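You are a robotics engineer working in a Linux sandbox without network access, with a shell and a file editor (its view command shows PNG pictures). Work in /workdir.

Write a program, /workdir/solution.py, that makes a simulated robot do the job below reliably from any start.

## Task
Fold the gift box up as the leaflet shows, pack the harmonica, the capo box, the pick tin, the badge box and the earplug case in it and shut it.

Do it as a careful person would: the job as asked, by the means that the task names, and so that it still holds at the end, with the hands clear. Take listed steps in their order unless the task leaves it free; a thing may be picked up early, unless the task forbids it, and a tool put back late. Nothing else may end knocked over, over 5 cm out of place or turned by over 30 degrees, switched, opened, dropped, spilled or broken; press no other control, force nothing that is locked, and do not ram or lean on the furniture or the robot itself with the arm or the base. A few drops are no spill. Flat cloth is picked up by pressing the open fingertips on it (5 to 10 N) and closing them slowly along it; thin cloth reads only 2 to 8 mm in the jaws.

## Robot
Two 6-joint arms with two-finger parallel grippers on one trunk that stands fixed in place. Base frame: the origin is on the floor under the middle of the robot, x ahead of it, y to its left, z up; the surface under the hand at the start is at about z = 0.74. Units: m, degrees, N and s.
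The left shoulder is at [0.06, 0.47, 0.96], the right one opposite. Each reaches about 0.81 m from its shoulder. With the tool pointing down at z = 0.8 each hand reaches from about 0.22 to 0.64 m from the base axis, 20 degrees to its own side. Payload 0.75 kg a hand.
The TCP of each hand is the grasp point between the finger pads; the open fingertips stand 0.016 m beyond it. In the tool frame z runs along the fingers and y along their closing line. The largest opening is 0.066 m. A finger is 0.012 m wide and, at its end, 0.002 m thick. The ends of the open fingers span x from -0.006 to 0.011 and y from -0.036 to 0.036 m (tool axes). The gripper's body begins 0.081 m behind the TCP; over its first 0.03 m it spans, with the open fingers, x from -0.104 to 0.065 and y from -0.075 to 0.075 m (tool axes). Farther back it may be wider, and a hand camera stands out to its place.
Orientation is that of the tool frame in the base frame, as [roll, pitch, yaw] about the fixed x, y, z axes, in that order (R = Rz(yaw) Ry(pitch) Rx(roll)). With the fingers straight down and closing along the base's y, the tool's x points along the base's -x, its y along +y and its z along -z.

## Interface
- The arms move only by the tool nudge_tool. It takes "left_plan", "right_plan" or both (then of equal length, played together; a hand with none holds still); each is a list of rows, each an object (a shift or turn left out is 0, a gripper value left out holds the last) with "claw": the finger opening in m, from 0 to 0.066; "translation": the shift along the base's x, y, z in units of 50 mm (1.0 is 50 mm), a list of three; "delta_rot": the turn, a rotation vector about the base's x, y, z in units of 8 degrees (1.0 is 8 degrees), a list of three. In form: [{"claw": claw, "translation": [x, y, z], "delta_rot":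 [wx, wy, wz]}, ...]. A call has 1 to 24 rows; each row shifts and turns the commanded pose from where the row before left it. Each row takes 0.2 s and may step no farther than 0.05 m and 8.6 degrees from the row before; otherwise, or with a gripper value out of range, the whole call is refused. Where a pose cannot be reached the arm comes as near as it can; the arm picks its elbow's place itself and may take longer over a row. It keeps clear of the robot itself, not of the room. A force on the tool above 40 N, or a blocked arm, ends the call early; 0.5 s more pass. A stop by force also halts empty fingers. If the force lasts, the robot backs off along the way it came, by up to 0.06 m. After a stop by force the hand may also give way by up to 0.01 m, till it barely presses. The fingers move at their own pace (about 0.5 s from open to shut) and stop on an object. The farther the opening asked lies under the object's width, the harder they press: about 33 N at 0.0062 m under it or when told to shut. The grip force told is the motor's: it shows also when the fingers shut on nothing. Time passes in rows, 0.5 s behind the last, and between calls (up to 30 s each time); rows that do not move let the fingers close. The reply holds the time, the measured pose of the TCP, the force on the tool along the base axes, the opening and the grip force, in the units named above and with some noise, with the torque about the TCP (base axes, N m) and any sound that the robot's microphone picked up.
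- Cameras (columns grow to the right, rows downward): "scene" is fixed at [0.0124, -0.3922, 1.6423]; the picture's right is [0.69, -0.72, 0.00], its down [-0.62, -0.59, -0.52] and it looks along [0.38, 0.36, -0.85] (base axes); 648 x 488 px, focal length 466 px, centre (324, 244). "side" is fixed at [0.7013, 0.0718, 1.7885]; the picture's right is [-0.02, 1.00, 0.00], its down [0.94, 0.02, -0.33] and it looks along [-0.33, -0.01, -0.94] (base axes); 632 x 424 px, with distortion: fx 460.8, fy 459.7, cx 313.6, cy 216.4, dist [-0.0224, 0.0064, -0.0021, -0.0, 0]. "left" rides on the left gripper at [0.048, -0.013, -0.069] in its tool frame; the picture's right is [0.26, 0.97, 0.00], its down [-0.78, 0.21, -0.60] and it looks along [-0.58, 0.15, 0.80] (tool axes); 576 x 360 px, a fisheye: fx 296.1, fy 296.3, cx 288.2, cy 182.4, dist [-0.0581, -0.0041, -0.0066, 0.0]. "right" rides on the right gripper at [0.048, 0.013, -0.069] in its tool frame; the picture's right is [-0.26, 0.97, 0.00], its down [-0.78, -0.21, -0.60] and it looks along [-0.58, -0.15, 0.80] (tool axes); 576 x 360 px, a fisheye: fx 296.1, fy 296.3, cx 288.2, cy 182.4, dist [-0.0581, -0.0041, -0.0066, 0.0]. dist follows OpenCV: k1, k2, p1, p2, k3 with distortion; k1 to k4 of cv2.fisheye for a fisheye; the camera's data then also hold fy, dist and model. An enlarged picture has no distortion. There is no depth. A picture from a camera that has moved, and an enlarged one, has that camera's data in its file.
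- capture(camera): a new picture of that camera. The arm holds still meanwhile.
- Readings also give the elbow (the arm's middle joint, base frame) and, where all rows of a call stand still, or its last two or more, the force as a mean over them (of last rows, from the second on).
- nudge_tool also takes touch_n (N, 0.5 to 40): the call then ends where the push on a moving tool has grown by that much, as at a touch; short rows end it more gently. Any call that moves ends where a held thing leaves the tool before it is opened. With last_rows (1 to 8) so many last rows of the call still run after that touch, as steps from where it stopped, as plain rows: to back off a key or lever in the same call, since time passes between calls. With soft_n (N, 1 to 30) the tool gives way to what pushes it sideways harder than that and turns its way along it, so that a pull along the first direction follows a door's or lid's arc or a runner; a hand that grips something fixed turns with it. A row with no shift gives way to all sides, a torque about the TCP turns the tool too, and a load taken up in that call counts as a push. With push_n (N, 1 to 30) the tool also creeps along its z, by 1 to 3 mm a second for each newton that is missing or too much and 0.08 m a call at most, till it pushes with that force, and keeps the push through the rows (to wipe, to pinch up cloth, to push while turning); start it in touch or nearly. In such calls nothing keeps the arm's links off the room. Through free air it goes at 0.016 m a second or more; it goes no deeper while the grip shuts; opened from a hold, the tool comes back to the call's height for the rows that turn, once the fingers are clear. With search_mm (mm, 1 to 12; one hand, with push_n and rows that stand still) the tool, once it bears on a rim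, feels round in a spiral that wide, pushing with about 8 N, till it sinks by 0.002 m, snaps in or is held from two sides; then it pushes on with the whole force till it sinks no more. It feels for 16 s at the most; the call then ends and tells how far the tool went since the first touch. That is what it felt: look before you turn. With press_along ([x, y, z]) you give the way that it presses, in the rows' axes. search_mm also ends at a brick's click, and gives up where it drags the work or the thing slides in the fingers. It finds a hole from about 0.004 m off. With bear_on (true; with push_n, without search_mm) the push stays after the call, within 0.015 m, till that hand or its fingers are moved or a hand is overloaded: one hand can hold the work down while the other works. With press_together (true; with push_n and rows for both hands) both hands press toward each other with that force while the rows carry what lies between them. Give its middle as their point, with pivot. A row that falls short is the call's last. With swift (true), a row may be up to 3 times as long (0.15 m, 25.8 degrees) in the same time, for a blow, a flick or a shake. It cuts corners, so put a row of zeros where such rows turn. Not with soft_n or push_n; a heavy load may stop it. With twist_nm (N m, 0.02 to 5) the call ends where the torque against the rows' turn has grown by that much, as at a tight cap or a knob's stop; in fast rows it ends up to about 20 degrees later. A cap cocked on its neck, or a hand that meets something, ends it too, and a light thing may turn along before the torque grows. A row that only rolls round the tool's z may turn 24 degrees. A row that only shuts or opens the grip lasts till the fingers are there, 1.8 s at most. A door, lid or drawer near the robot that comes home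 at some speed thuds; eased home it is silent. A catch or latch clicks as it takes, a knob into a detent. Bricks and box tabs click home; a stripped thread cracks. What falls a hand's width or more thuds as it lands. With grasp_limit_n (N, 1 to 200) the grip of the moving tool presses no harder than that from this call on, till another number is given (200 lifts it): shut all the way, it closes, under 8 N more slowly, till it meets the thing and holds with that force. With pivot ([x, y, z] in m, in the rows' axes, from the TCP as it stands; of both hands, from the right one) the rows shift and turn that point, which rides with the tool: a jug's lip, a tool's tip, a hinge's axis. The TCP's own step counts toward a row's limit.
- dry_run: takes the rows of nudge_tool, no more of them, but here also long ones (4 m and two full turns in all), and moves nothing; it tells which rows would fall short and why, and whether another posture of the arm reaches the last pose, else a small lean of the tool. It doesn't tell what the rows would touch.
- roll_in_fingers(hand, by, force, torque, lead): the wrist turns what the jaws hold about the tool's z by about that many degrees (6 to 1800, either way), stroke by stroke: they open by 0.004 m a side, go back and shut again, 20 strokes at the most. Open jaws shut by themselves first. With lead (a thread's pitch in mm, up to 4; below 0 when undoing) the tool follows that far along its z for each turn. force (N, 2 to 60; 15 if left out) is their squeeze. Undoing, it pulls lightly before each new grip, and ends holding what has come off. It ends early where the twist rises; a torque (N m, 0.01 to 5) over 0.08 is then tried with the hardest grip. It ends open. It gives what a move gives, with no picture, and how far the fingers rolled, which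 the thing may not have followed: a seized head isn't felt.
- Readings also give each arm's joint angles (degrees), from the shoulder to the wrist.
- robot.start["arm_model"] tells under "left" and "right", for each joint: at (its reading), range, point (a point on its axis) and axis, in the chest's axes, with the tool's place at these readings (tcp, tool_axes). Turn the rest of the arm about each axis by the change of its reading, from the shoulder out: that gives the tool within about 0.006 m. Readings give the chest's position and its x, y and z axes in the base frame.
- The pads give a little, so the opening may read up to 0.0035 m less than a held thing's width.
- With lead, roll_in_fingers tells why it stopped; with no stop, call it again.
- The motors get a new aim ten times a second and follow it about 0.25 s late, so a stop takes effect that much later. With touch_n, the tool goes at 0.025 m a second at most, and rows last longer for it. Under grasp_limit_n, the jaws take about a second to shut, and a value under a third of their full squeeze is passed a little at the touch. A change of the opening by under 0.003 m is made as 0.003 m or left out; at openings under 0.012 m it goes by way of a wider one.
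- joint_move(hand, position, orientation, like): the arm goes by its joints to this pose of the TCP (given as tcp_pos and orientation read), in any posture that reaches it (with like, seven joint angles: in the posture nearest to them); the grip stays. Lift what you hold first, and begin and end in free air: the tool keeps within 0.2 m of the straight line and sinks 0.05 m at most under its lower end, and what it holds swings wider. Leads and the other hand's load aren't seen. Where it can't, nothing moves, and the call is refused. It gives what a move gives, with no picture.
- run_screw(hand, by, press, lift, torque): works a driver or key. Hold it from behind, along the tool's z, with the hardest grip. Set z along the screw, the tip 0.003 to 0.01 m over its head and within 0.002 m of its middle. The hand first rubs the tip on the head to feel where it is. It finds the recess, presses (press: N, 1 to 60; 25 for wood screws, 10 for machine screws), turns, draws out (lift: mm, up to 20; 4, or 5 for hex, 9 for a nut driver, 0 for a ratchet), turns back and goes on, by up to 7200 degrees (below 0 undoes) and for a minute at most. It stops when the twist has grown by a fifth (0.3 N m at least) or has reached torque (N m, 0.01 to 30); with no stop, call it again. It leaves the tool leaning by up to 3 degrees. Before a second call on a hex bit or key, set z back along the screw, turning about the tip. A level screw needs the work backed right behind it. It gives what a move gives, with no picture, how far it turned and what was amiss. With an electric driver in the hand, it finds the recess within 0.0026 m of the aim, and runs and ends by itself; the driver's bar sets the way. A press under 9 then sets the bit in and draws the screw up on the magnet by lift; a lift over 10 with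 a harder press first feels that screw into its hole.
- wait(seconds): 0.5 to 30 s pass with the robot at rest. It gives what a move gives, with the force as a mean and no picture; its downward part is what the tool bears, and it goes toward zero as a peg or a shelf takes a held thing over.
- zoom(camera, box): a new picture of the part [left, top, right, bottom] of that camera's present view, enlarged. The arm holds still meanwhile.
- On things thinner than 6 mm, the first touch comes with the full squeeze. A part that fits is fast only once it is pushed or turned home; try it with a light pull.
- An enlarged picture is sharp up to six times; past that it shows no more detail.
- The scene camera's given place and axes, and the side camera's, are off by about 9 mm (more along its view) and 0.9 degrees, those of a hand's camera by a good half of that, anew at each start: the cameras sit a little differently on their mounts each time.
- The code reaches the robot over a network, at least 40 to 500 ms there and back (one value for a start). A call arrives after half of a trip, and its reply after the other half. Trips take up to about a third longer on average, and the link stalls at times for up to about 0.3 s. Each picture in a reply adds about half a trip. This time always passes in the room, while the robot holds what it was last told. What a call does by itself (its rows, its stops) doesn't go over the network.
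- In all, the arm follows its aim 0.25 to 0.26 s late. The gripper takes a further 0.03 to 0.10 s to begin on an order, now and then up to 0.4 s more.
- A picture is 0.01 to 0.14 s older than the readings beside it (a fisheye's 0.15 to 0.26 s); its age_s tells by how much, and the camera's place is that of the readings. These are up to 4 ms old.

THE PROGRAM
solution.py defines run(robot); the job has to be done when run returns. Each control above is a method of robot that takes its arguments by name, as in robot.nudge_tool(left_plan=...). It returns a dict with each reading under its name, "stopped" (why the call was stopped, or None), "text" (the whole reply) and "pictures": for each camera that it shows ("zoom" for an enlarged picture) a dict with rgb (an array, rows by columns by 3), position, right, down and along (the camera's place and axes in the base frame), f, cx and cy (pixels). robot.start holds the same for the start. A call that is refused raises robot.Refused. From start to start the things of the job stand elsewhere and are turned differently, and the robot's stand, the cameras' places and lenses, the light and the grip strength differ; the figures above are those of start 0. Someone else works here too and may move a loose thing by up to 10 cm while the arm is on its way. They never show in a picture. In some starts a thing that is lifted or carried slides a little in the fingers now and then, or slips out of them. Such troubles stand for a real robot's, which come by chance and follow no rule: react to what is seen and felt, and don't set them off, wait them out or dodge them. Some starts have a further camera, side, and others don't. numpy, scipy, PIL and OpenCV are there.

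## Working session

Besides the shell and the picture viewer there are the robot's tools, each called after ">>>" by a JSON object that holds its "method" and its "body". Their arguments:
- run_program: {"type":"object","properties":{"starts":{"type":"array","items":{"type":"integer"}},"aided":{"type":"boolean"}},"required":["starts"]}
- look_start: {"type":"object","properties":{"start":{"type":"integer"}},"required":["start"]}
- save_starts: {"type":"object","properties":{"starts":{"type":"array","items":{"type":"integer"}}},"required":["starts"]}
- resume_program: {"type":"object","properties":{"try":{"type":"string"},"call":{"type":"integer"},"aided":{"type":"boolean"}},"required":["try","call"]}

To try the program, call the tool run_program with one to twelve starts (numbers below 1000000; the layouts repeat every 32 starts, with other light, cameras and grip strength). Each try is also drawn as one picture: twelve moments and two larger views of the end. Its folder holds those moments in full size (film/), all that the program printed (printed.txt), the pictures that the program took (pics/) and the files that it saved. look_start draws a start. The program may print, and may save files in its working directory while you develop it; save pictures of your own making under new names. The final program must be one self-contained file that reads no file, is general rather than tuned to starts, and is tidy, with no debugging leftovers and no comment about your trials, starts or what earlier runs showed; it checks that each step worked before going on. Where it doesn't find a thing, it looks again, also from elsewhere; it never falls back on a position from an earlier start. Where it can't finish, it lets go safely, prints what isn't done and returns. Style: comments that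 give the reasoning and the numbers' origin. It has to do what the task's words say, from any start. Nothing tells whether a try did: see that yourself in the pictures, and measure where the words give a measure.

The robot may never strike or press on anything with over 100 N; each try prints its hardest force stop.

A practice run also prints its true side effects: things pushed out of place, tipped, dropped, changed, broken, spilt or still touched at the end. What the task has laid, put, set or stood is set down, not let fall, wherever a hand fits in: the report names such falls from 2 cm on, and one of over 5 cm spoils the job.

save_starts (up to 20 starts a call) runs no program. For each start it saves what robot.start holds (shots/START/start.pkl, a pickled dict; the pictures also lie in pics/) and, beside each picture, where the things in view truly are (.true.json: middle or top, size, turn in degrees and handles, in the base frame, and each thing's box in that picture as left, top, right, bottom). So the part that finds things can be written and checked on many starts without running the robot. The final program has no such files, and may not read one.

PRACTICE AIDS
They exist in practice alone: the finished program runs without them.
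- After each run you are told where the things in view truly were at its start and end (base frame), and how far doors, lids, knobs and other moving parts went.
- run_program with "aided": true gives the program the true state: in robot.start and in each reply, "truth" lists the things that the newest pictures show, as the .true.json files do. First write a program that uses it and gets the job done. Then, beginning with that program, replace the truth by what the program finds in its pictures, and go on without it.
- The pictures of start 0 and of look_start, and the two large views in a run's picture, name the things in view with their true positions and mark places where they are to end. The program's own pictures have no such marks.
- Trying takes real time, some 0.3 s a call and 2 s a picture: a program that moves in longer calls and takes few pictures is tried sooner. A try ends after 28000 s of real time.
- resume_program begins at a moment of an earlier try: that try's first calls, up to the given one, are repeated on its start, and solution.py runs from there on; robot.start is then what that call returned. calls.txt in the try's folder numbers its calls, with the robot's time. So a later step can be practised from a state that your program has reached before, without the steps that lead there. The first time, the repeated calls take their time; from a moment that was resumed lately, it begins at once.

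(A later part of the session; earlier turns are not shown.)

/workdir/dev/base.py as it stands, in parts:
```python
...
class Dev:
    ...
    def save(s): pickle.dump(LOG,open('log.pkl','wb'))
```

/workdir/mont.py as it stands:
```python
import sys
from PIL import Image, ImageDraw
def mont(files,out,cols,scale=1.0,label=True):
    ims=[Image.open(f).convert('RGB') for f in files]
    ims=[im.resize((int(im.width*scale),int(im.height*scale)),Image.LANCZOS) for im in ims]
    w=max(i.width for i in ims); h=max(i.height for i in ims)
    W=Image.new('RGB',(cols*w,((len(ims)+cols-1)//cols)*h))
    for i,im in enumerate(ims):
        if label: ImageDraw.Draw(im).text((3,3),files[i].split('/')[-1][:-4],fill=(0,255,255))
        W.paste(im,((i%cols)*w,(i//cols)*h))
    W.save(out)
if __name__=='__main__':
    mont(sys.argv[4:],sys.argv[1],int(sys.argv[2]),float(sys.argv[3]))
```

```bash
cd /workdir; cat > dev/geom.py <<'E'
import numpy as np, cv2
from scipy.spatial.transform import Rotation as Rot
from scipy.optimize import least_squares
from scipy import ndimage
TABLE=0.74; THICK=0.003
def rpy(o): return Rot.from_euler('xyz',o,degrees=True).as_matrix()
def rv(v): return cv2.Rodrigues(np.radians(np.asarray(v,float)))[0]
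def rvec(R): return np.degrees(Rot.from_matrix(R).as_rotvec())
def pose(p=(0,0,0),R=None):
    T=np.eye(4); T[:3,3]=p
    if R is not None: T[:3,:3]=R
    return T
def inv(T): return pose(-T[:3,:3].T@T[:3,3],T[:3,:3].T)
def app(T,P): return np.asarray(P)@T[:3,:3].T+T[:3,3]
def about(p,v): R=rv(v); return pose(np.asarray(p)-R@p,R)
def mirror(P): return [(-x,y) for x,y in P[::-1]]
def both(P): return P+mirror(P)
_side=[(96.5,-74),(149.6,-74),(149.6,74),(96.5,74)]
_earb=[(100,73.3),(147.8,73.3),(147.8,113.6),(137.7,133.3),(100,133.3)]
_earf=[(x,-y) for x,y in _earb[::-1]]
_wing=[(91.8,136.5),(94,136.6),(101,138.3),(110,143.8),(119.3,154),(128,167.5),(137.2,185.4),(137.2,248.6),(91.8,266.9)]
PANELS={ # name: parent, pivot, axis, outline (mm, counter-clockwise)
 'base':(None,None,None,both([(96.5,-76.5),(96.5,76.5)])),
 'side+':('base',(96.5,0),(0,-1),_side),'side-':('base',(-96.5,0),(0,1),mirror(_side)),
 'front ear+':('side+',(0,-73.3),(-1,0),_earf),'front ear-':('side-',(0,-73.3),(-1,0),mirror(_earf)),
 'back ear+':('side+',(0,73.3),(1,0),_earb),'back ear-':('side-',(0,73.3),(1,0),mirror(_earb)),
 'front':('base',(0,-76.5),(-1,0),both([(98.2,-131),(98.2,-76.5)])),
 'top':('front',(0,-129.5),(-1,0),both([(94,-136.4),(94,-129.5)])),
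 'inner':('top',(0,-136.4),(-1,0),both([(90.7,-188.2),(94,-136.4)])),
 'back':('base',(0,76.5),(1,0),both([(96.7,76.5),(96.7,130.3)])),
 'lid':('back',(0,129.6),(1,0),both([(93,129.6),(93,273.6)])),
 'wing+':('lid',(91.8,0),(0,-1),_wing),'wing-':('lid',(-91.8,0),(0,1),mirror(_wing)),
 'flap':('lid',(0,272.7),(1,0),both([(87.5,272.7),(75.7,318)])),
}
class Cam:
    def __init__(s,c):
        s.T=pose(c['position'],Rot.from_matrix(np.array([c['right'],c['down'],c['along']]).T).as_matrix())
        s.f=np.array([c['f'],c.get('fy',c['f'])]); s.c=np.array([c['cx'],c['cy']]); s.k=np.array(c.get('dist',np.zeros(5)),float); s.fish=c.get('model')=='fisheye'
        s.rgb=c.get('rgb')
    def px(s,Q):
        Q=np.asarray(Q,float); k=s.k
        if s.fish:
            r=np.hypot(Q[...,0],Q[...,1])+1e-12; t=np.minimum(np.arctan2(r,Q[...,2]),1.35); t2=t*t
            m=Q[...,:2]*(t*(1+t2*(k[0]+t2*(k[1]+t2*(k[2]+t2*k[3]))))/r)[...,None]
        else:
            m=Q[...,:2]/np.maximum(Q[...,2:],1e-3); x,y=m[...,0],m[...,1]; r2=np.minimum(x*x+y*y,2); g=1+r2*(k[0]+r2*(k[1]+r2*k[4]))
            m=np.stack([x*g+2*k[2]*x*y+k[3]*(r2+2*x*x),y*g+k[2]*(r2+2*y*y)+2*k[3]*x*y],-1)
        return m*s.f+s.c
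    def project(s,P,T=None): return s.px(app(inv(s.T if T is None else T),P))
    def ray(s,uv):
        uv=np.asarray(uv,float); m=(uv-s.c)/s.f; k=s.k
        if s.fish:
            d=np.linalg.norm(m,axis=-1)+1e-12; t=d.copy()
            for _ in range(12):
                t2=t*t; t=np.minimum(d/(1+t2*(k[0]+t2*(k[1]+t2*(k[2]+t2*k[3])))),1.35)
            return np.concatenate([m*(np.sin(t)/d)[...,None],np.cos(t)[...,None]],-1)
        Q=np.concatenate([m,np.ones_like(m[...,:1])],-1)
        for _ in range(6): Q[...,:2]+=(uv-s.px(Q))/s.f
        return Q/np.linalg.norm(Q,axis=-1,keepdims=True)
E
cat > tmp/flatfit.py <<'E'
import sys; sys.path.insert(0,'dev')
from geom import *
import json,glob,pickle
from PIL import Image
half=[(0,-188.2),(35,-188.2),(37.6,-191.3),(68.6,-191.3),(71.3,-188.2),(90.7,-188.2),(94,-132),None,(100,-133.3),(137.7,-133.3),(147.8,-113.6),(147.8,-74.5),None,(149.6,-74),(149.6,74),None,(147.8,74.5),(147.8,113.6),(137.7,133.3),(100,133.3),None,(94,136.6),(101,138.3),(110,143.8),(119.3,154),(128,167.5),(137.2,185.4),(137.2,248.6),(93.3,266.3),None,(87.3,274),(75.7,318),(0,318)]
P=[];N=[]
for a,b in zip(half,half[1:]):
    if a and b:
        a=np.array(a,float);b=np.array(b,float);L=np.linalg.norm(b-a)
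        if L<6: continue
        for t in np.linspace(2,L-2,max(2,int(L/3))):
            p=a+(b-a)*t/L; n=np.array([b[1]-a[1],a[0]-b[0]])/L
            for s in (1,-1): P.append([s*p[0]/1e3,p[1]/1e3,0]);N.append([s*n[0],n[1],0])
P=np.array(P);N=np.array(N)
def fit(cam,B,draw=None):
    im=cam.rgb.astype('f'); im=cv2.GaussianBlur(im,(0,0),0.8)
    R,G=im[...,0],im[...,1]; red=(G<0.55*R)&(R>50); wood=(G>0.66*R)&(G>70)&(im[...,2]<0.8*G)
    T=inv(B)@cam.T; 
    for rad in (45,30,16,8,4,3,3):
        Q=P.copy(); Q[:,2]=np.where(((T[:3,3]-P)*N).sum(1)>0,0,THICK)
        u=cam.project(Q,T); t=cam.project(Q+np.cross([0,0,1],N)*1e-3,T)-u; n=np.stack([t[:,1],-t[:,0]],1); n/=np.linalg.norm(n,axis=1,keepdims=True)+1e-9
        n*=np.sign(((cam.project(Q+N*1e-3,T)-u)*n).sum(1))[:,None]
        s=np.arange(-rad-5,rad+5.1,0.5); S=(u[:,None]+s[None,:,None]*n[:,None]).astype('f')
        g=cv2.remap(G,S[...,0],S[...,1],cv2.INTER_LINEAR); rr=cv2.remap(red.astype('f'),S[...,0],S[...,1],cv2.INTER_LINEAR); ww=cv2.remap(wood.astype('f'),S[...,0],S[...,1],cv2.INTER_LINEAR)
        sc=(g[:,11:-9]-g[:,9:-11])*(np.maximum(rr[:,:-20],rr[:,4:-16])>0.5)*(ww[:,16:-4]>0.5)
        k=sc.argmax(1); ok=(sc.max(1)>4)&(k>0)&(k<sc.shape[1]-1); i=np.arange(len(k)); k=np.clip(k,1,sc.shape[1]-2)
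        a,b,c=sc[i,k-1],sc[i,k],sc[i,k+1]; off=s[10:-10][k]+0.25*(a-c)/np.minimum(a-2*b+c,-1e-6)
        m=u+off[:,None]*n
        if ok.sum()<15: return None
        tcp=app(T,[0,0,0.09])
        def mk(x): return pose(x[:3])@about(tcp,x[3:])@T
        T0=inv(B)@cam.T
        def res(x):
            Tn=mk(x); return np.r_[((cam.project(Q[ok],Tn)-m[ok])*n[ok]).sum(1)/max(rad/6,0.5),(Tn[:3,3]-T0[:3,3])/0.02*0.7,rvec(Tn[:3,:3]@T0[:3,:3].T)/5*0.7]
        r=least_squares(res,np.zeros(6),loss='cauchy',x_scale=[1e-3]*3+[.3]*3); T=mk(r.x)
    e=r.fun[:-6]*0.5; cov=np.linalg.inv(r.jac.T@r.jac)
    if draw:
        o=cam.rgb.copy()
        for p in cam.project(Q,T): cv2.circle(o,(int(p[0]+.5),int(p[1]+.5)),1,(0,255,0),-1)
        Image.fromarray(o).save(draw)
    return B@T,ok.sum(),np.median(abs(e)),np.sqrt(np.diag(cov))
def load(f):
    c=json.load(open(f[:-4]+'.json')); c['rgb']=np.array(Image.open(f).convert('RGB')); return Cam(c)
if __name__=='__main__':
    np.set_printoptions(precision=1,suppress=True,linewidth=200)
    L=pickle.load(open('runs/005_start23/log.pkl','rb'))
    caps=[r for n,kw,r in L if n=='capture' and kw['camera']=='right']
    B=pose([0.3745,-0.043,TABLE],rv([0,0,-5.9])); out=[]
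    for i,(f,r) in enumerate(zip(sorted(glob.glob('runs/005_start23/pics/*right.png'))[1:],caps)):
        cam=load(f); z=fit(cam,B,f'tmp/f{i:02d}.png')
        if z is None: continue
        H=pose(r['right_tcp_pos'],rpy(r['right_orientation'])); Ht=z[0]@inv(cam.T)@H
        print(i,z[1],round(z[2],2),'sd',z[3][:3]*1e3,'dp',(Ht[:3,3]-H[:3,3])*1e3,'dR',rvec(Ht[:3,:3]@H[:3,:3].T),'tool',rvec(H[:3,:3].T@Ht[:3,:3]),np.delete(r['right_joint angles'],2),np.array(r['right_contact_force']))
        out.append((r,Ht,z[3]))
    print(inv(H)@cam.T*1000)
    pickle.dump(out,open('tmp/cal23.pkl','wb'))
E
python3 tmp/flatfit.py; python3 mont.py tmp/a.png 4 0.62 tmp/f0*.png tmp/f1[01].png
```

```text
Traceback (most recent call last):
  File "/workdir/tmp/flatfit.py", line 52, in <module>
    H=pose(r['right_tcp_pos'],rpy(r['right_orientation'])); Ht=z[0]@inv(cam.T)@H
           ~^^^^^^^^^^^^^^^^^
KeyError: 'right_tcp_pos'
Traceback (most recent call last):
  File "/workdir/mont.py", line 13, in <module>
    mont(sys.argv[4:],sys.argv[1],int(sys.argv[2]),float(sys.argv[3]))
    ~~~~^^^^^^^^^^^^^^^^^^^^^^^^^^^^^^^^^^^^^^^^^^^^^^^^^^^^^^^^^^^^^^
  File "/workdir/mont.py", line 4, in mont
    ims=[Image.open(f).convert('RGB') for f in files]
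         ~~~~~~~~~~^^^
FileNotFoundError: [Errno 2] No such file or directory: 'tmp/f1[01].png'
```

View /workdir/tmp/a.png

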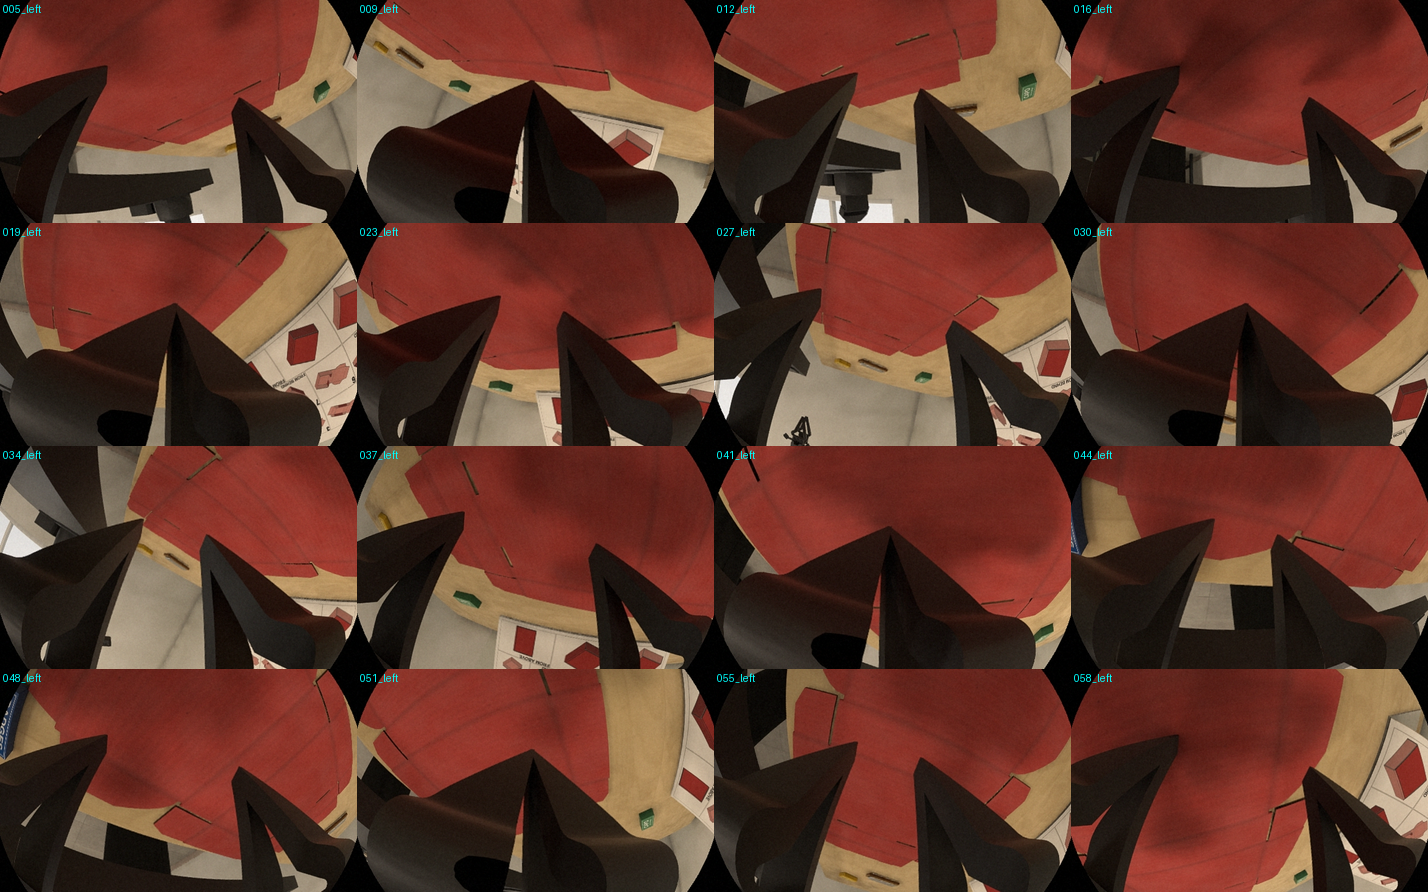

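```bash
cd /workdir; sed -i "s/caps=\[r for n,kw,r in L if n=='capture' and kw\['camera'\]=='right'\]/caps=[L[i-1][2] for i,(n,kw,r) in enumerate(L) if n=='capture' and kw['camera']=='right']/" tmp/flatfit.py; python3 tmp/flatfit.py && python3 mont.py tmp/a.png 3 0.7 tmp/f0[0-5].png
```

```text
0 190 0.1 sd [0.2 0.4 0.3] dp [-12.8   2.9   6.7] dR [-0.8 -2.7  1.4] tool [ 0.7 -1.8 -2.5] [ 47.8  32.3  97.1 -14.1  18.3  35.4] [ -8.3 -11.4   4.6]
1 156 0.09 sd [1.5 1.1 1. ] dp [-10.5  -1.9   5.4] dR [-0.6 -1.1  2.3] tool [ 0.  -0.3 -2.6] [ 38.8  28.8  98.7  18.3  21.6 -67.7] [ 6.   6.9 -7.6]
2 164 0.12 sd [0.3 0.2 0.1] dp [-7.3 -3.1  6.3] dR [-0.9 -2.7  1. ] tool [ 2.1 -1.  -1.8] [55.  44.1 76.6 14.  42.8  1.2] [-10.7 -16.4   2.4]
3 269 0.13 sd [0.1 0.3 0.3] dp [-6.6 -2.2  9.4] dR [-0.4 -2.1  1.8] tool [ 1.4 -1.  -2.3] [ 56.1  23.2 115.9   8.6  28.2   3. ] [ 8.1 11.  -6.5]
4 162 0.11 sd [2.4 0.6 0.9] dp [-7.6  5.8 11.3] dR [-1.9 -3.3  0.8] tool [ 2.1 -3.  -1.3] [ 41.1  24.6  88.6 -14.2  53.3  38.3] [-13.1 -11.6  -0.4]
5 192 0.09 sd [0.4 1.  0.1] dp [-5.5  4.9  9.7] dR [-1.8 -3.8 -0.2] tool [ 1.7 -3.8 -0.7] [59.3 43.4 57.3 -5.2 65.8 61.8] [ -7.9 -14.9   0.5]
6 226 0.11 sd [0.2 0.4 0.3] dp [-0.8 -7.   6.9] dR [-1.5 -0.6  1.1] tool [-0.6  1.4 -1.2] [ 40.7  41.2  72.6  14.1  56.7 -88.7] [-15.6 -12.8   0.5]
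7 206 0.09 sd [0.6 0.4 0.5] dp [-9.5 -6.3  1.8] dR [-1.1 -1.6  0.8] tool [ 1.3  0.4 -1.6] [ 41.   42.2  71.7  37.8  46.1 -37.4] [11.8  8.2 -1.6]
8 170 0.11 sd [0.5 0.4 0.3] dp [-8.5 -4.2  5.5] dR [-0.4 -0.4  2.4] tool [-0.6 -0.2 -2.4] [ 36.3  31.6 103.9  29.1  20.8 -82.8] [13.   9.2 -7. ]
9 243 0.08 sd [0.4 0.2 0.1] dp [-4.7 -2.6  8. ] dR [-0.6 -2.8  0.5] tool [ 2.6 -0.8 -1.1] [57.6 41.1 66.5  2.2 61.  -5. ] [-12.  -19.6  -1.1]
10 197 0.07 sd [0.5 0.7 1. ] dp [-4.4  2.2 11.9] dR [-2.1 -3.1  0.6] tool [ 2.8 -2.4 -0.9] [41.7 17.2 96.8  1.  61.8 25.9] [ 8.9  8.4 -3.9]
11 81 0.08 sd [20.8  5.4 19.4] dp [-18.4  -1.9  16. ] dR [-1.5 -2.8  0.7] tool [ 2.7 -0.7 -1.7] [ 48.9  39.1  80.7 -21.2  37.6   6.8] [-11.6 -12.9   4.8]
12 234 0.09 sd [0.4 0.6 0.2] dp [-6.3  8.4 11.2] dR [-1.9 -3.6  0.3] tool [ 0.8 -3.8 -1.3] [ 56.3  28.5  83.1 -18.5  53.5  77.2] [11.  15.3 -3.1]
13 145 0.11 sd [0.6 0.3 0.4] dp [-3.3 -3.8  9. ] dR [-0.4 -1.7  1.7] tool [ 1.5  0.3 -1.9] [ 53.1  27.3 104.3   5.5  40.4 -36.2] [0.8 1.6 3.1]
14 187 0.1 sd [0.8 1.1 0.5] dp [-7.3 -7.   2.9] dR [-1.  -0.4  2. ] tool [-0.9  0.2 -2.1] [ 38.1  25.   94.8  32.   33.4 -95.1] [-5.4 -2.3 -4.7]
15 332 0.11 sd [0.3 0.2 0.2] dp [-3.5 -6.4  8.3] dR [-0.6 -0.9  1.9] tool [ 0.1  0.4 -2.2] [ 46.6  -0.8 126.6  11.6  34.6 -64. ] [ 9.4  8.8 -4.5]
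16 259 0.09 sd [0.4 0.5 0.4] dp [-8.7  4.1 10.5] dR [-1.8 -2.6  0.7] tool [ 1.7 -2.1 -1.8] [ 44.9  19.7 101.5  -2.2  36.1  39.7] [-6.7 -6.4  0.9]
17 249 0.12 sd [0.1 0.2 0.1] dp [-8.3 -2.1  7.3] dR [-1.  -2.6  1.3] tool [ 1.6 -1.3 -2.3] [ 55.   24.8 107.5  22.4  29.3  11.6] [2.  2.5 6.5]
18 253 0.1 sd [0.6 0.5 0.2] dp [-10.2  -3.6   5.1] dR [-0.1 -2.6  1.3] tool [ 1.  -1.4 -2.4] [63.  25.8 92.9 -1.  28.3 14.9] [ -6.6 -14.3   1.6]
19 176 0.1 sd [0.3 0.2 0.1] dp [-2.9 -6.8  5.6] dR [-0.9 -1.4  1. ] tool [ 0.8  1.  -1.4] [ 51.   50.5  62.7  13.   52.8 -57.9] [-12.3 -14.1   2.6]
20 150 0.1 sd [0.5 0.3 0.5] dp [-9.5 -2.7  5.3] dR [-0.5 -1.5  1.8] tool [ 0.6 -0.4 -2.3] [ 48.5  41.5  78.1  -6.   27.9 -38.5] [13.3 16.2 -4.9]
21 180 0.1 sd [0.8 0.2 0.3] dp [-9.5 -1.7  6. ] dR [-0.2 -2.2  1.6] tool [ 1.3 -1.1 -2.1] [ 54.1  32.9  83.5 -14.1  34.5  -7.7] [12.4 15.5 -4.9]
[[-255.9 -776.4 -575.9   47.4]
 [ 966.7 -204.8 -153.4   13. ]
 [   1.1 -596.   803.   -69.3]
 [   0.     0.     0.  1000. ]]
```

```bash
cd /workdir; cat > tmp/calfit.py <<'E'
import sys; sys.path.insert(0,'dev')
from geom import *
import pickle
np.set_printoptions(precision=2,suppress=True,linewidth=200)
D=[d for d in pickle.load(open('tmp/cal23.pkl','rb')) if d[2][:3].max()<0.0026]
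M=pickle.load(open('shots/23/start.pkl','rb'))['arm_model']['right']
J=[0,1,3,4,5,6]
def fk(q,ret=False):
    T=pose([0,0,0.96]); ax=[];pt=[]
    for j,v in zip(J,q):
        a=np.array(M['axis'][j]); ax.append(T[:3,:3]@a); pt.append(app(T,M['point'][j])); T=T@about(M['point'][j],a*(v-M['at'][j]))
    T=T@pose(M['tcp'],np.array(M['tool_axes']).T)
    return (T,np.array(ax),np.array(pt)) if ret else T
Q=[np.array(d[0]['right_joint angles'])[J] for d in D]
H=[pose(d[0]['right_tcp_pos'],rpy(d[0]['right_orientation'])) for d in D]
print('fk vs read',np.array([(fk(q)-h)[:3,3]*1e3 for q,h in zip(Q,H)]).std(0),np.array([(fk(q)-h)[:3,3]*1e3 for q,h in zip(Q,H)]).mean(0))
G=[];TAU=[]
for q,d in zip(Q,D):
    T,ax,pt=fk(q,True)
    masses=[(1,0.79,(pt[1]+pt[2])/2+(pt[2]-pt[1])*0.2),(2,0.32,pt[2]+(pt[4]-pt[2])*0.35),(3,0.41,pt[2]+(pt[4]-pt[2])*0.85),(4,0.12,app(T,[0,0,-0.155])),(5,0.85,app(T,[-0.02,0,-0.1]))]
    G.append([sum(ax[j]@np.cross(c-pt[j],[0,0,-9.81*m]) for k,m,c in masses if k>=j) for j in range(6)])
    F=np.array(d[0]['right_contact_force']);t=np.array(d[0]['right_torque'])
    TAU.append([ax[j]@(t+np.cross(T[:3,3]-pt[j],F)) for j in range(6)])
G=np.array(G);TAU=np.array(TAU); print('G',G.mean(0),G.std(0)); print('tau',TAU.mean(0),TAU.std(0))
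def run(use,show=False):
    def res(x):
        off,mt,bx,cg,ct,sc,bs,cc=x[:6],x[6:12],x[12:15],x[15:21],x[21:27],x[27:33],x[33:36],x[36:38]; r=[]
        for q,h,d,g,tau in zip(Q,H,D,G,TAU):
            dq=off+('g' in use)*cg*g+('t' in use)*ct*tau+('s' in use)*sc*(q-np.mean(Q,0))/50
            P=fk(q+dq)@inv(fk(q))@h@pose(mt[:3]/1e3,rv(mt[3:]))
            if 'b' in use: P=about([0.06,-.47,.96],[bs[0],bs[1],0])@pose([0,0,bs[2]/1e3])@P
            O=pose([bx[0]/1e3,bx[1]/1e3,0])@about([.37,-.04,0],[0,0,bx[2]])@d[1]
            r.append(np.r_[(P-O)[:3,3]*1e3/np.hypot(1,d[2][:3]*1e3),rvec(P[:3,:3]@O[:3,:3].T)*4])
        return np.r_[np.ravel(r),x*0.05,bx*1.0]
    r=least_squares(res,np.zeros(38)); e=r.fun[:6*len(D)].reshape(-1,6); x=r.x
    print(use,'rms',e.std(0)/[1,1,1,4,4,4]); print('  off',x[:6],'mount',x[6:12],'box',x[12:15]); print('  g',x[15:21],'t',x[21:27],'s',x[27:33],'b',x[33:36])
    if show: print(e)
for u in ['','g','t','s','gb','gt','gtb','gtsb']: run(u)
E
python3 tmp/calfit.py
```

```text
fk vs read [0.29 0.24 0.26] [-0.05  0.01  0.03]
G [ 0.    8.43  4.   -0.05  0.37 -0.  ] [0.   1.21 0.35 0.19 0.13 0.04]
tau [-0.04  0.7   0.45 -0.03  0.24 -0.01] [0.74 1.36 4.13 0.2  2.62 0.06]
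 rms [0.44 0.65 0.56 0.08 0.12 0.09]
  off [ 1.07  0.66 -0.59 -3.39  0.33  1.24] mount [  4.44   2.76 -13.34  -0.    -1.41   0.21] box [-0.89 -1.28  0.25]
  g [0. 0. 0. 0. 0. 0.] t [0. 0. 0. 0. 0. 0.] s [0. 0. 0. 0. 0. 0.] b [0. 0. 0.]
g rms [0.46 0.6  0.56 0.08 0.12 0.08]
  off [ 1.07  0.51 -0.3  -3.37  0.35  1.65] mount [  4.44   2.71 -13.24   0.    -1.42  -0.22] box [-0.92 -1.32  0.25]
  g [-0.    0.02 -0.07  0.07  0.    0.9 ] t [0. 0. 0. 0. 0. 0.] s [0. 0. 0. 0. 0. 0.] b [0. 0. 0.]
t rms [0.44 0.64 0.55 0.08 0.12 0.09]
  off [ 1.07  0.67 -0.59 -3.4   0.34  1.75] mount [  4.5    2.81 -13.34  -0.01  -1.41  -0.3 ] box [-0.91 -1.3   0.25]
  g [-0. -0.  0.  0.  0. -0.] t [ 0.01 -0.01  0.   -0.05 -0.01  0.02] s [0. 0. 0. 0. 0. 0.] b [0. 0. 0.]
s rms [0.38 0.53 0.56 0.07 0.12 0.1 ]
  off [ 1.08  0.85 -0.78 -3.37  0.32  1.37] mount [  4.57   2.74 -14.03  -0.    -1.39   0.05] box [-0.66 -0.96  0.26]
  g [-0.  0.  0.  0. -0. -0.] t [-0.  0.  0. -0.  0.  0.] s [-0.25  0.2   0.25  0.04  0.24  0.03] b [0. 0. 0.]
gb rms [0.45 0.54 0.37 0.07 0.11 0.08]
  off [ 1.05  0.57 -0.32 -3.05  0.35  1.31] mount [  4.25   2.99 -12.71  -0.08  -1.49   0.07] box [-0.84 -1.2   0.17]
  g [ 0.    0.   -0.06  0.18 -0.03  0.65] t [ 0. -0.  0.  0. -0.  0.] s [ 0. -0. -0.  0. -0. -0.] b [-0.28 -0.23  0.92]
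gt rms [0.45 0.6  0.54 0.08 0.12 0.09]
  off [ 1.06  0.48 -0.31 -3.38  0.35  1.86] mount [  4.49   2.78 -13.2   -0.01  -1.42  -0.42] box [-0.96 -1.37  0.25]
  g [-0.    0.02 -0.06  0.06 -0.01  0.87] t [ 0.01 -0.01  0.   -0.06 -0.01  0.1 ] s [0. 0. 0. 0. 0. 0.] b [0. 0. 0.]
gtb rms [0.45 0.54 0.37 0.07 0.11 0.08]
  off [ 1.05  0.55 -0.32 -3.05  0.36  1.22] mount [  4.26   3.03 -12.68  -0.08  -1.49   0.17] box [-0.85 -1.21  0.16]
  g [-0.    0.   -0.06  0.19 -0.04  0.59] t [ 0.   -0.    0.   -0.03 -0.01 -0.08] s [ 0. -0.  0.  0.  0. -0.] b [-0.28 -0.23  0.9 ]
gtsb rms [0.29 0.47 0.31 0.07 0.1  0.11]
  off [ 1.06  0.73 -1.17 -3.04  0.28  1.28] mount [  4.46   3.06 -12.93  -0.1   -1.48   0.1 ] box [-0.41 -0.6   0.17]
  g [ 0.    0.01  0.09  0.18  0.05 -0.41] t [ 0.01 -0.    0.   -0.02 -0.   -0.17] s [-0.32  0.19  0.39  0.05  0.26  0.02] b [-0.38 -0.16  2.02]
```

```bash
cd /workdir; cat > dev/kin.py <<'E'
def rz(a): c,s=np.cos(a),np.sin(a); return np.array([[c,-s,0],[s,c,0],[0,0,1]])
def ry(a): c,s=np.cos(a),np.sin(a); return np.array([[c,0,s],[0,1,0],[-s,0,c]])
L1=np.hypot(0.06,0.3); BEND=np.arctan2(0.06,0.3); L2=0.3; L3=0.1997
SH={'left':np.array([0.06,0.47,0.96]),'right':np.array([0.06,-0.47,0.96])}
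SG={'left':np.array([-1,1,1,-1,1,-1.]),'right':np.ones(6)}
def fk(h,q,full=False):
    a=np.radians(q*SG[h]); W=rz(a[0]); E=SH[h]+W@ry(a[1]+BEND)[:,2]*L1; F=W@ry(a[1]+a[2]); C=E+F[:,2]*L2
    R4=F@rz(a[3]); R=R4@ry(a[4])@rz(a[5]); T=pose(C+R[:,2]*L3,R)
    if full: return T,np.array([[0,0,1],W[:,1],W[:,1],F[:,2],R4[:,1],R[:,2]])*SG[h][:,None],np.array([SH[h],SH[h],E,C,C,C])
    return T
def ik(h,T,near=None):
    C=T[:3,3]-T[:3,2]*L3-SH[h]; d=np.linalg.norm(C)
    if d>L1+L2-1e-4: return None
    a0=np.arctan2(C[1],C[0]); up=np.arccos(C[2]/d)-np.arccos((L1*L1+d*d-L2*L2)/(2*L1*d))
    a1=up-BEND; a2=np.pi-np.arccos((L1*L1+L2*L2-d*d)/(2*L1*L2))+BEND
    M=(rz(a0)@ry(a1+a2)).T@T[:3,:3]
    q=np.degrees([a0,a1,a2,np.arctan2(M[1,2],M[0,2]),np.arccos(np.clip(M[2,2],-1,1)),np.arctan2(M[2,1],-M[2,0])])*SG[h]
    if near is not None:
        alt=q*[1,1,1,1,-1,1]+[0,0,0,180,0,180]
        q,alt=[near+(c-near+180)%360-180 for c in (q,alt)]
        if abs(alt-near).sum()<abs(q-near).sum(): q=alt
    return q
def gravity(h,q):
    T,ax,pt=fk(h,q,True)
    masses=[(1,0.79,pt[1]+(pt[2]-pt[1])*0.7),(2,0.32,pt[2]+(pt[4]-pt[2])*0.35),(3,0.41,pt[2]+(pt[4]-pt[2])*0.85),(4,0.12,app(T,[0,0,-0.155])),(5,0.85,app(T,[-0.02,0,-0.1]))]
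    return np.array([sum(ax[j]@np.cross(c-pt[j],[0,0,-9.81*m]) for k,m,c in masses if k>=j) for j in range(6)])
E
cat > tmp/lag.py <<'E'
exec(open('dev/geom.py').read()+open('dev/kin.py').read())
import pickle
np.set_printoptions(precision=2,suppress=True,linewidth=200)
L=pickle.load(open('runs/005_start23/log.pkl','rb')); h='right'
r=L[0][2]; C=pose(r[h+'_tcp_pos'],rpy(r[h+'_orientation'])); J=[0,1,3,4,5,6]
print('start q',ik(h,C),r[h+'_joint angles'], ik('left',pose(r['left_tcp_pos'],rpy(r['left_orientation']))),r['left_joint angles'])
D=[]
for n,kw,r in L[1:]:
    if h+'_plan' in kw:
        Cs=[C]
        for row in kw[h+'_plan']:
            C=pose(C[:3,3]+np.array(row['translation'])*0.05,rv(np.array(row['delta_rot'])*8)@C[:3,:3]); Cs.append(C)
    if n=='wait' and len(D)<99 and r['right_tcp_pos'][1]>-0.3:
        M=pose(r[h+'_tcp_pos'],rpy(r[h+'_orientation'])); q=ik(h,M)
        D.append((Cs,q,r))
for Cs,q,r in D:
    qc=ik(h,Cs[-1]); v=qc-ik(h,Cs[-2]); T,ax,pt=fk(h,q,True)
    F=np.array(r[h+'_mean force']); t=np.array(r[h+'_torque'])
    print('dq',q-qc,'v',v,'G',gravity(h,q)[1:5],'JvF',np.array([ax[j]@np.cross(T[:3,3]-pt[j],F) for j in range(3)]),'t',ax[3:]@t)
E
python3 tmp/lag.py
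```

```text
start q [32.47  2.65 94.48  0.07 83.54 32.46] [32.5, 2.7, 0.0, 94.4, 0.1, 83.6, 32.4] [ 61.35  23.42  55.58  -0.03 101.9   61.34] [61.3, 23.6, 0.0, 55.4, 0.0, 102.0, 61.3]
dq [-0.54 -0.33  1.23  0.95 -0.5  -1.34] v [ 1.04  6.37 -6.58 -2.73 -2.64  1.27] G [8.52 3.86 0.1  0.57] JvF [-0.95 -0.8   3.39] t [0.1  0.44 0.1 ]
dq [-0.28  1.78  0.25  3.16  0.73 -3.17] v [ -1.05  -0.45  -0.17   2.66   1.14 -10.54] G [ 8.23  3.88 -0.18  0.47] JvF [ 0.62  2.84 -0.72] t [-0.03 -0.25 -0.01]
dq [-0.1  -0.64  1.96  0.53 -1.48 -0.95] v [ 1.62  3.04 -4.    2.6   2.76  6.81] G [ 9.59  4.04 -0.1   0.39] JvF [0.49 1.75 5.94] t [-0.09 -0.41 -0.09]
dq [-0.41  0.83  0.73  1.38 -0.37 -1.63] v [ 0.46 -5.03  8.76 -2.22 -3.13  1.58] G [ 6.94  3.12 -0.02  0.35] JvF [-0.63  0.22 -4.66] t [0.05 0.46 0.04]
dq [ 0.23 -0.3   1.02  0.09 -0.83 -0.03] v [-2.2   2.07 -6.71 -2.38  5.09  4.23] G [8.18 4.22 0.24 0.32] JvF [-0.68  1.87  5.95] t [ 0.08 -0.4   0.02]
dq [ 0.16 -0.95  2.35 -0.83 -1.13  0.42] v [ 2.6   4.57 -7.97  1.49  2.79  3.63] G [9.93 4.42 0.21 0.28] JvF [-0.62  1.99  5.23] t [-0.1  -0.17 -0.04]
dq [-0.12  0.15 -0.09  0.82  1.41 -0.48] v [-1.05  0.61 -0.5   0.46  0.92 -8.9 ] G [ 9.38  4.03 -0.31  0.14] JvF [1.41 2.4  6.44] t [-0.05 -0.43  0.  ]
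dq [-0.52  1.54  0.25  1.14  0.47 -1.49] v [ 0.5  -0.42  0.75  2.09 -2.54  6.09] G [ 9.78  4.34 -0.38  0.29] JvF [-2.17 -0.5  -3.67] t [-0.19  0.46 -0.15]
dq [-0.47  1.82 -0.57  2.19  2.19 -2.45] v [-0.98 -1.14  5.29 -0.09 -5.87 -8.45] G [ 8.01  3.41 -0.2   0.3 ] JvF [-0.35  0.98 -4.14] t [-0.05  0.46 -0.03]
dq [-0.39 -0.76  1.88  0.6  -0.89 -0.71] v [  3.1    4.74 -11.5    0.74  10.18   9.18] G [ 9.7   4.35 -0.04  0.34] JvF [0.05 2.82 6.89] t [-0.04 -0.4  -0.04]
dq [ 0.02  1.04  0.49  0.31 -0.54 -0.51] v [-3.47 -3.38  3.23  0.05  1.34  4.29] G [7.28 4.06 0.06 0.21] JvF [ 0.25  1.09 -3.09] t [ 0.02 -0.43 -0.03]
dq [-0.46 -0.69  1.53  1.42 -0.36 -1.35] v [ 0.51  3.61 -2.95 -3.39 -3.47 -2.69] G [9.37 4.16 0.14 0.45] JvF [-0.85  0.14  4.28] t [0.11 0.49 0.1 ]
dq [ 0.04  1.45  0.63 -1.07 -0.56  0.33] v [ 0.67 -1.34  0.18  0.88  1.61  7.41] G [8.53 4.21 0.35 0.24] JvF [ 0.4   0.72 -4.43] t [-0.1  -0.45 -0.07]
dq [-0.63 -0.94  0.63  1.46 -0.14 -1.44] v [ 0.2   0.84  0.53  0.46  0.27 -7.58] G [ 7.62  3.41 -0.11  0.25] JvF [ 0.13 -2.13 -1.99] t [-0.07 -0.3  -0.03]
dq [-0.43  1.1   0.47  0.84  1.66 -1.03] v [ -3.23   0.63  -3.42   9.31   0.18 -14.84] G [ 8.12  4.12 -0.35  0.29] JvF [0.94 2.98 3.58] t [-0.07 -0.05 -0.02]
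dq [-1.41  0.68 -0.25  2.37  1.36 -3.4 ] v [ 2.51 -4.88  5.46 -4.29  1.6   7.42] G [ 5.03  3.8  -0.19  0.35] JvF [-0.89  0.91 -3.5 ] t [ 0.06 -0.38  0.04]
dq [ 0.02 -0.82  1.29  0.16 -0.56 -0.42] v [-0.21  2.02 -2.99 -0.82  1.39  8.26] G [7.54 4.06 0.11 0.46] JvF [0.1  0.3  3.02] t [ 0.05 -0.04  0.05]
dq [-0.27 -1.23  1.04  0.71 -0.45 -0.59] v [ 2.72  2.16  0.51  6.69 -0.99 -7.74] G [ 7.53  3.55 -0.06  0.39] JvF [-0.56 -3.5  -3.29] t [-0.08  0.44 -0.08]
dq [-0.29 -0.84  1.65  1.1  -0.35 -0.78] v [ 1.58  0.74 -4.17 -5.13 -0.13 -0.55] G [8.38 4.31 0.04 0.62] JvF [-0.45  0.22  4.33] t [0.15 0.29 0.13]
dq [-0.41 -0.25  0.7   1.51  0.92 -1.28] v [-1.07  4.24 -6.07 -1.    4.4  -7.33] G [10.15  4.19 -0.26  0.29] JvF [1.18 1.81 5.32] t [ 0.11 -0.24  0.09]
dq [-0.43  1.7   0.68  3.54  0.15 -3.58] v [-0.54 -1.94  2.8  -7.89 -5.29  8.25] G [ 9.62  4.24 -0.06  0.58] JvF [ 0.48  0.51 -4.89] t [0.03 0.37 0.01]
dq [-0.83  1.49  0.61  2.36 -0.78 -2.91] v [ 2.02 -2.6   1.36 -1.47  2.87  9.3 ] G [9.05 4.35 0.06 0.55] JvF [ 0.05  1.26 -4.15] t [ 0.02 -0.37 -0.  ]
```

```bash
cd /workdir; cat > tmp/lag2.py <<'E'
exec(open('dev/geom.py').read()+open('dev/kin.py').read())
import pickle,sys
np.set_printoptions(precision=2,suppress=True,linewidth=200)
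L=pickle.load(open(sys.argv[1]+'/log.pkl','rb')); h=sys.argv[2]
r=L[0][2]; C0=pose(r[h+'_tcp_pos'],rpy(r[h+'_orientation'])); C=C0
seq=[]
for n,kw,r in L[1:]:
    for row in kw.get(h+'_plan',[]):
        C=pose(C[:3,3]+np.array(row['translation'])*0.05,rv(np.array(row['delta_rot'])*8)@C[:3,:3]); seq.append((C,None))
    if h+'_plan' in kw: seq[-1]=(C,pose(r[h+'_tcp_pos'],rpy(r[h+'_orientation'])))
def res(x,out=False):
    e=[];s=None
    for C,M in seq:
        qc=ik(h,pose(C[:3,3]+x[:3]/1e3,C[:3,:3]@rv(x[3:6])))
        if s is None: s=qc.copy()
        f=abs(x[6:12]); s=np.clip(s,qc-f,qc+f)
        if M is not None:
            P=fk(h,s+gravity(h,qc)*x[12:18]); e.append(np.r_[(P-M)[:3,3]*1e3,rvec(P[:3,:3]@M[:3,:3].T)*3] if not out else np.r_[(P-M)[:3,3]*1e3,ik(h,M)-ik(h,P)])
    return np.array(e) if out else np.r_[np.ravel(e),x*0.05]
r=least_squares(res,np.r_[np.zeros(6),np.ones(6)*.5,np.zeros(6)]); print(r.x.reshape(3,6)); e=res(r.x,True); print(e.std(0)); print(e[:14])
E
python3 tmp/lag2.py runs/005_start23 right;
```

```text
[[ 0.13 -0.49  6.7  -0.61 -1.04 -0.08]
 [ 0.21  1.14  0.54  0.12  0.37  0.26]
 [ 0.    0.17  0.08  0.9   0.52 -1.79]]
[0.85 1.37 1.1  0.18 0.21 0.33 0.27 0.26 0.36]
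[[-0.6  -1.96 -0.41  0.54  0.04 -0.1  -0.04 -0.18  0.4 ]
 [-1.18  0.03  0.36 -0.18  0.15 -0.19  0.77 -0.03 -0.75]
 [-0.23 -1.32 -0.42  0.13  0.05 -0.08 -0.08 -0.23  0.34]
 [ 0.65 -1.81  0.18  0.24  0.1  -0.13 -0.26 -0.25  0.21]
 [-0.87 -2.48 -0.32  0.11  0.17 -0.33 -0.01 -0.2   0.23]
 [-0.43 -1.95  2.96  0.17  0.64 -0.47 -0.08  0.13  0.35]
 [ 1.32  1.33 -1.12  0.13 -0.43  0.58 -0.28 -0.03  0.23]
 [ 1.01 -1.55 -0.74  0.23 -0.13  0.11 -0.08 -0.21  0.41]
 [-0.42 -0.33  0.42  0.01  0.16 -0.25 -0.14  0.1   0.18]
 [-0.42 -1.16  0.28  0.05  0.22 -0.41 -0.3   0.33  0.47]
 [ 0.59  0.65  0.36  0.03 -0.22  0.5  -0.04 -0.36  0.1 ]
 [ 0.05  1.04  0.07 -0.11 -0.08  0.13  0.04  0.03 -0.14]
 [ 0.45 -1.18 -0.99  0.12 -0.02 -0.17  0.06  0.16 -0.1 ]
 [-0.16  0.98 -0.01 -0.03 -0.07  0.12 -0.13  0.06 -0.22]]
```

```bash
cd /workdir; cat > dev/motion.py <<'E'
import pickle
np.set_printoptions(precision=2,suppress=True,linewidth=200)
LOG=[]
DOWN=np.diag([-1.,1,-1]); TIP=0.016
QLO=np.array([-170,-100,4,-170,-100,-170.]); QHI=np.array([170,67,175,170,121,170.])
SAG=np.array([0,0.17,0.08,0.9,0.5,0]); PLAY=np.array([0.21,1.1,0.54,0.12,0.37,0.26])
class Trouble(Exception): pass
def tool(az,tilt,spin=0):
    return rv([0,0,az])@rv([0,-tilt,0])@DOWN@rv([0,0,spin])
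def blend(A,B,t): return pose(A[:3,3]*(1-t)+B[:3,3]*t,rv(rvec(B[:3,:3]@A[:3,:3].T)*t)@A[:3,:3])
def apart(A,B): return np.linalg.norm(A[:3,3]-B[:3,3]),np.linalg.norm(rvec(B[:3,:3]@A[:3,:3].T))
class Arm:
    def __init__(s,h,r):
        s.h=h; s.zero=np.zeros(6); s.tool=pose([0,0,TIP]); s.read(r)
        s.qc=s.q-SAG*gravity(h,s.q); s.cmd=fk(h,s.qc); s.aim=s.q.copy(); s.way=np.zeros(6)
        s.lag=np.stack([np.zeros(6),SAG,-PLAY],1); s.cov=np.array([np.diag([.3,.3*g,.3*f])**2 for g,f in zip(SAG,PLAY)]); s.rest=np.zeros(6)
        s.mount=inv(s.now())@Cam(r['pictures'][h]).T if h in r['pictures'] else None
    def read(s,r):
        h=s.h; j=np.delete(r[h+'_joint angles'],2); s.H=pose(r[h+'_tcp_pos'],rpy(r[h+'_orientation']))
        q=ik(h,s.H,j); s.q=j if q is None or abs(q-j).max()>0.6 else q
        s.gap=r[h+'_finger_gap']; s.F=np.array(r[h+'_contact_force'])
    def at(s,q): return fk(s.h,q+s.zero)@s.tool
    def now(s): return s.at(s.q)
    def goal(s): return s.at(s.aim)
    def joints(s,T,near=None):
        q=ik(s.h,T@inv(s.tool),None if near is None else near+s.zero)
        if q is None: return None
        q=q-s.zero
        return q if (q>QLO).all() and (q<QHI).all() else None
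    def line(s,goals,step=0.03,turn=7):
        Q=[]; T=s.goal(); q=s.aim
        for G in goals:
            d,a=apart(T,G); n=max(1,int(np.ceil(max(d/step,a/turn)-1e-6)))
            for i in range(n):
                q=s.joints(blend(T,G,(i+1)/n),q)
                if q is None: raise Trouble(f'{s.h} hand cannot reach {G[:3,3]}')
                Q.append(q)
            T=G
        return Q
    def swing(s,G,step=0.04):
        q=s.joints(G)
        if q is None: raise Trouble(f'{s.h} hand cannot reach {G[:3,3]}')
        P=[s.at(s.aim+(q-s.aim)*t) for t in np.linspace(0,1,9)]
        n=int(np.ceil(8*max(max(apart(a,b)[0]/step,apart(a,b)[1]/7.5) for a,b in zip(P,P[1:]))+1e-6)); n=max(n,int(abs(q-s.aim).max()/12)+1)
        return [s.aim+(q-s.aim)*(i+1)/n for i in range(n)]
    def feats(s,q): return np.stack([np.ones(6),gravity(s.h,q),s.way],1)
    def order(s,q):
        s.way=np.clip(s.way+(q-s.aim)/0.12,-1,1); s.aim=q
        return q-(s.lag*s.feats(q)).sum(1)-s.rest
    def learn(s):
        X=s.feats(s.q); e=s.q-s.qc-(s.lag*X).sum(1)
        for j in range(6):
            s.cov[j][0,0]+=0.01**2
            k=s.cov[j]@X[j]/(X[j]@s.cov[j]@X[j]+0.25**2); s.lag[j]+=k*e[j]; s.cov[j]-=np.outer(k,X[j]@s.cov[j])
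class Rig:
    def __init__(s,robot):
        s.robot=robot; s.n=0; s.last=robot.start; s.arm={h:Arm(h,robot.start) for h in ('left','right')}
        s.L,s.R=s.arm['left'],s.arm['right']; s.truth={}; s.note(robot.start)
    def note(s,r):
        for t in r.get('truth',[]): s.truth[t['name']]=dict(t,n=s.n)
    def call(s,name,**kw):
        r=getattr(s.robot,name)(**kw); s.n+=1; s.note(r)
        if 'left_tcp_pos' in r:
            s.last=r
            for a in s.arm.values(): a.read(r)
        odd=[l for l in r['text'].split('\n') if not l.startswith(('left_','right_','time','chest','taken','left joints','right joints')) and 'times; it has' not in l]
        if odd or r.get('stopped'): print(s.n,'!!',r.get('stopped'),odd)
        LOG.append((s.n,name,{h:(a.q,a.qc,a.aim,a.way,a.F,a.gap,a.now()) for h,a in s.arm.items()},r.get('truth')))
        return r
    def play(s,paths,claw={},free=True,**kw):
        n=max(len(Q) for Q in paths.values()); plans={a:[] for a in paths}
        for i in range(n):
            nxt={}
            for a,Q in paths.items():
                t=(i+1)*len(Q)/n; k=int(np.ceil(t-1e-9))-1
                if i==0: a.first=a.aim
                prev=Q[k-1] if k else a.first
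                a.qc=a.order(prev+(Q[k]-prev)*(t-k)); nxt[a]=fk(a.h,a.qc)
            m=int(np.ceil(max(max(apart(a.cmd,T)[0]/0.049,apart(a.cmd,T)[1]/8.4,1e-3) for a,T in nxt.items())))
            for a,T in nxt.items():
                row={'translation':((T-a.cmd)[:3,3]/0.05/m).tolist(),'delta_rot':(rvec(T[:3,:3]@a.cmd[:3,:3].T)/8/m).tolist()}
                c=claw.get(a)
                if c is not None: row['claw']=float(c[i] if np.ndim(c) else c)
                plans[a]+=[row]*m; a.cmd=T
        n=len(next(iter(plans.values())))
        for i in range(0,n,24):
            r=s.call('nudge_tool',**{a.h+'_plan':p[i:i+24] for a,p in plans.items()},**kw)
            if r['stopped'] or 'out of reach' in r['text']: raise Trouble(r['text'])
        if free:
            for a in paths: a.learn()
        return r
    def line(s,a,*goals,step=0.03,turn=7,claw=None,free=True): return s.play({a:a.line(goals,step,turn)},{a:claw},free)
    def swing(s,a,G,claw=None): return s.play({a:a.swing(G)},{a:claw})
    def settle(s,a,tol=0.0008,tries=4):
        G=a.goal(); want=a.aim.copy()
        for i in range(tries):
            if apart(a.now(),G)[0]<tol: break
            e=want-a.q; big=abs(e)>0.05; way=np.where(big,np.sign(e),a.way)
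            same=way*a.way>0.99
            a.rest=np.where(same&big,a.q-a.qc-(a.lag*a.feats(a.q)).sum(1),np.where(big,0,a.rest)); a.way=way
            s.play({a:[want]},free=False)
        return apart(a.now(),G)[0]
    def claw(s,a,w,**kw): return s.call('nudge_tool',**{a.h+'_plan':[{'claw':w}]},**kw)
    def snap(s,name): return Cam(s.call('capture',camera=name)['pictures'][name])
    def zoom(s,name,box): return Cam(s.call('zoom',camera=name,box=[int(v) for v in box])['pictures']['zoom'])
    def show(s,a,tag=''):
        T=a.now(); print(s.n,tag,a.h,'tip',T[:3,3]*1e3,'err',(T-a.goal())[:3,3]*1e3,'dq',a.q-a.aim,'F',a.F,'gap',a.gap)
E
cat > dev/e3.py <<'E'
def run(robot):
    g=Rig(robot); L,R=g.L,g.R
    try:
        g.play({L:L.swing(pose([0.25,0.42,1.0],DOWN)),R:R.swing(pose([0.25,-0.42,1.0],DOWN))}); g.show(L); g.show(R)
        cam=Cam(robot.start['pictures']['side'])
        p=np.array([0.50,-0.02,1.08]); v=p-cam.T[:3,3]; v/=np.linalg.norm(v)
        z=np.array([0.7,0.7,0]); z-=v*(z@v); z/=np.linalg.norm(z)
        R0=np.array([v,np.cross(z,v),z]).T
        for spin,c in ((0,0.066),(0,0.0),(90,0.0),(45,0.066)):
            T=pose(p,R0@rv([0,0,spin])); print(R.joints(T))
            g.swing(R,T,claw=c); g.show(R); print(g.settle(R)); g.show(R)
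            u=cam.project(app(T,[0,0,-0.08])); g.zoom('side',[u[0]-110,u[1]-75,u[0]+110,u[1]+75])
            u=cam.project(app(T,[0,0,-0.04])); g.zoom('side',[u[0]-52,u[1]-35,u[0]+52,u[1]+35])
        for c in (0.066,0.04,0.015,0):
            g.swing(R,pose([0.42,-0.33,0.85],DOWN),claw=c); g.call('wait',seconds=0.5); g.show(R)
            g.snap('right'); g.zoom('right',[150,70,430,245])
        rng=np.random.default_rng(1)
        for i in range(14):
            T=pose(np.array([0.42,-0.1,0.83])+rng.uniform(-1,1,3)*(0.04 if i%2 else 0.01),tool(45,20))
            g.line(R,T); g.show(R,'move'); n=g.n; e=g.settle(R); print('   settled',e*1e3,g.n-n)
        print(R.lag)
    finally: pickle.dump(LOG,open('log.pkl','wb'))
E
cat dev/geom.py dev/kin.py dev/motion.py dev/e3.py > solution.py
```

```text
(no output)
```

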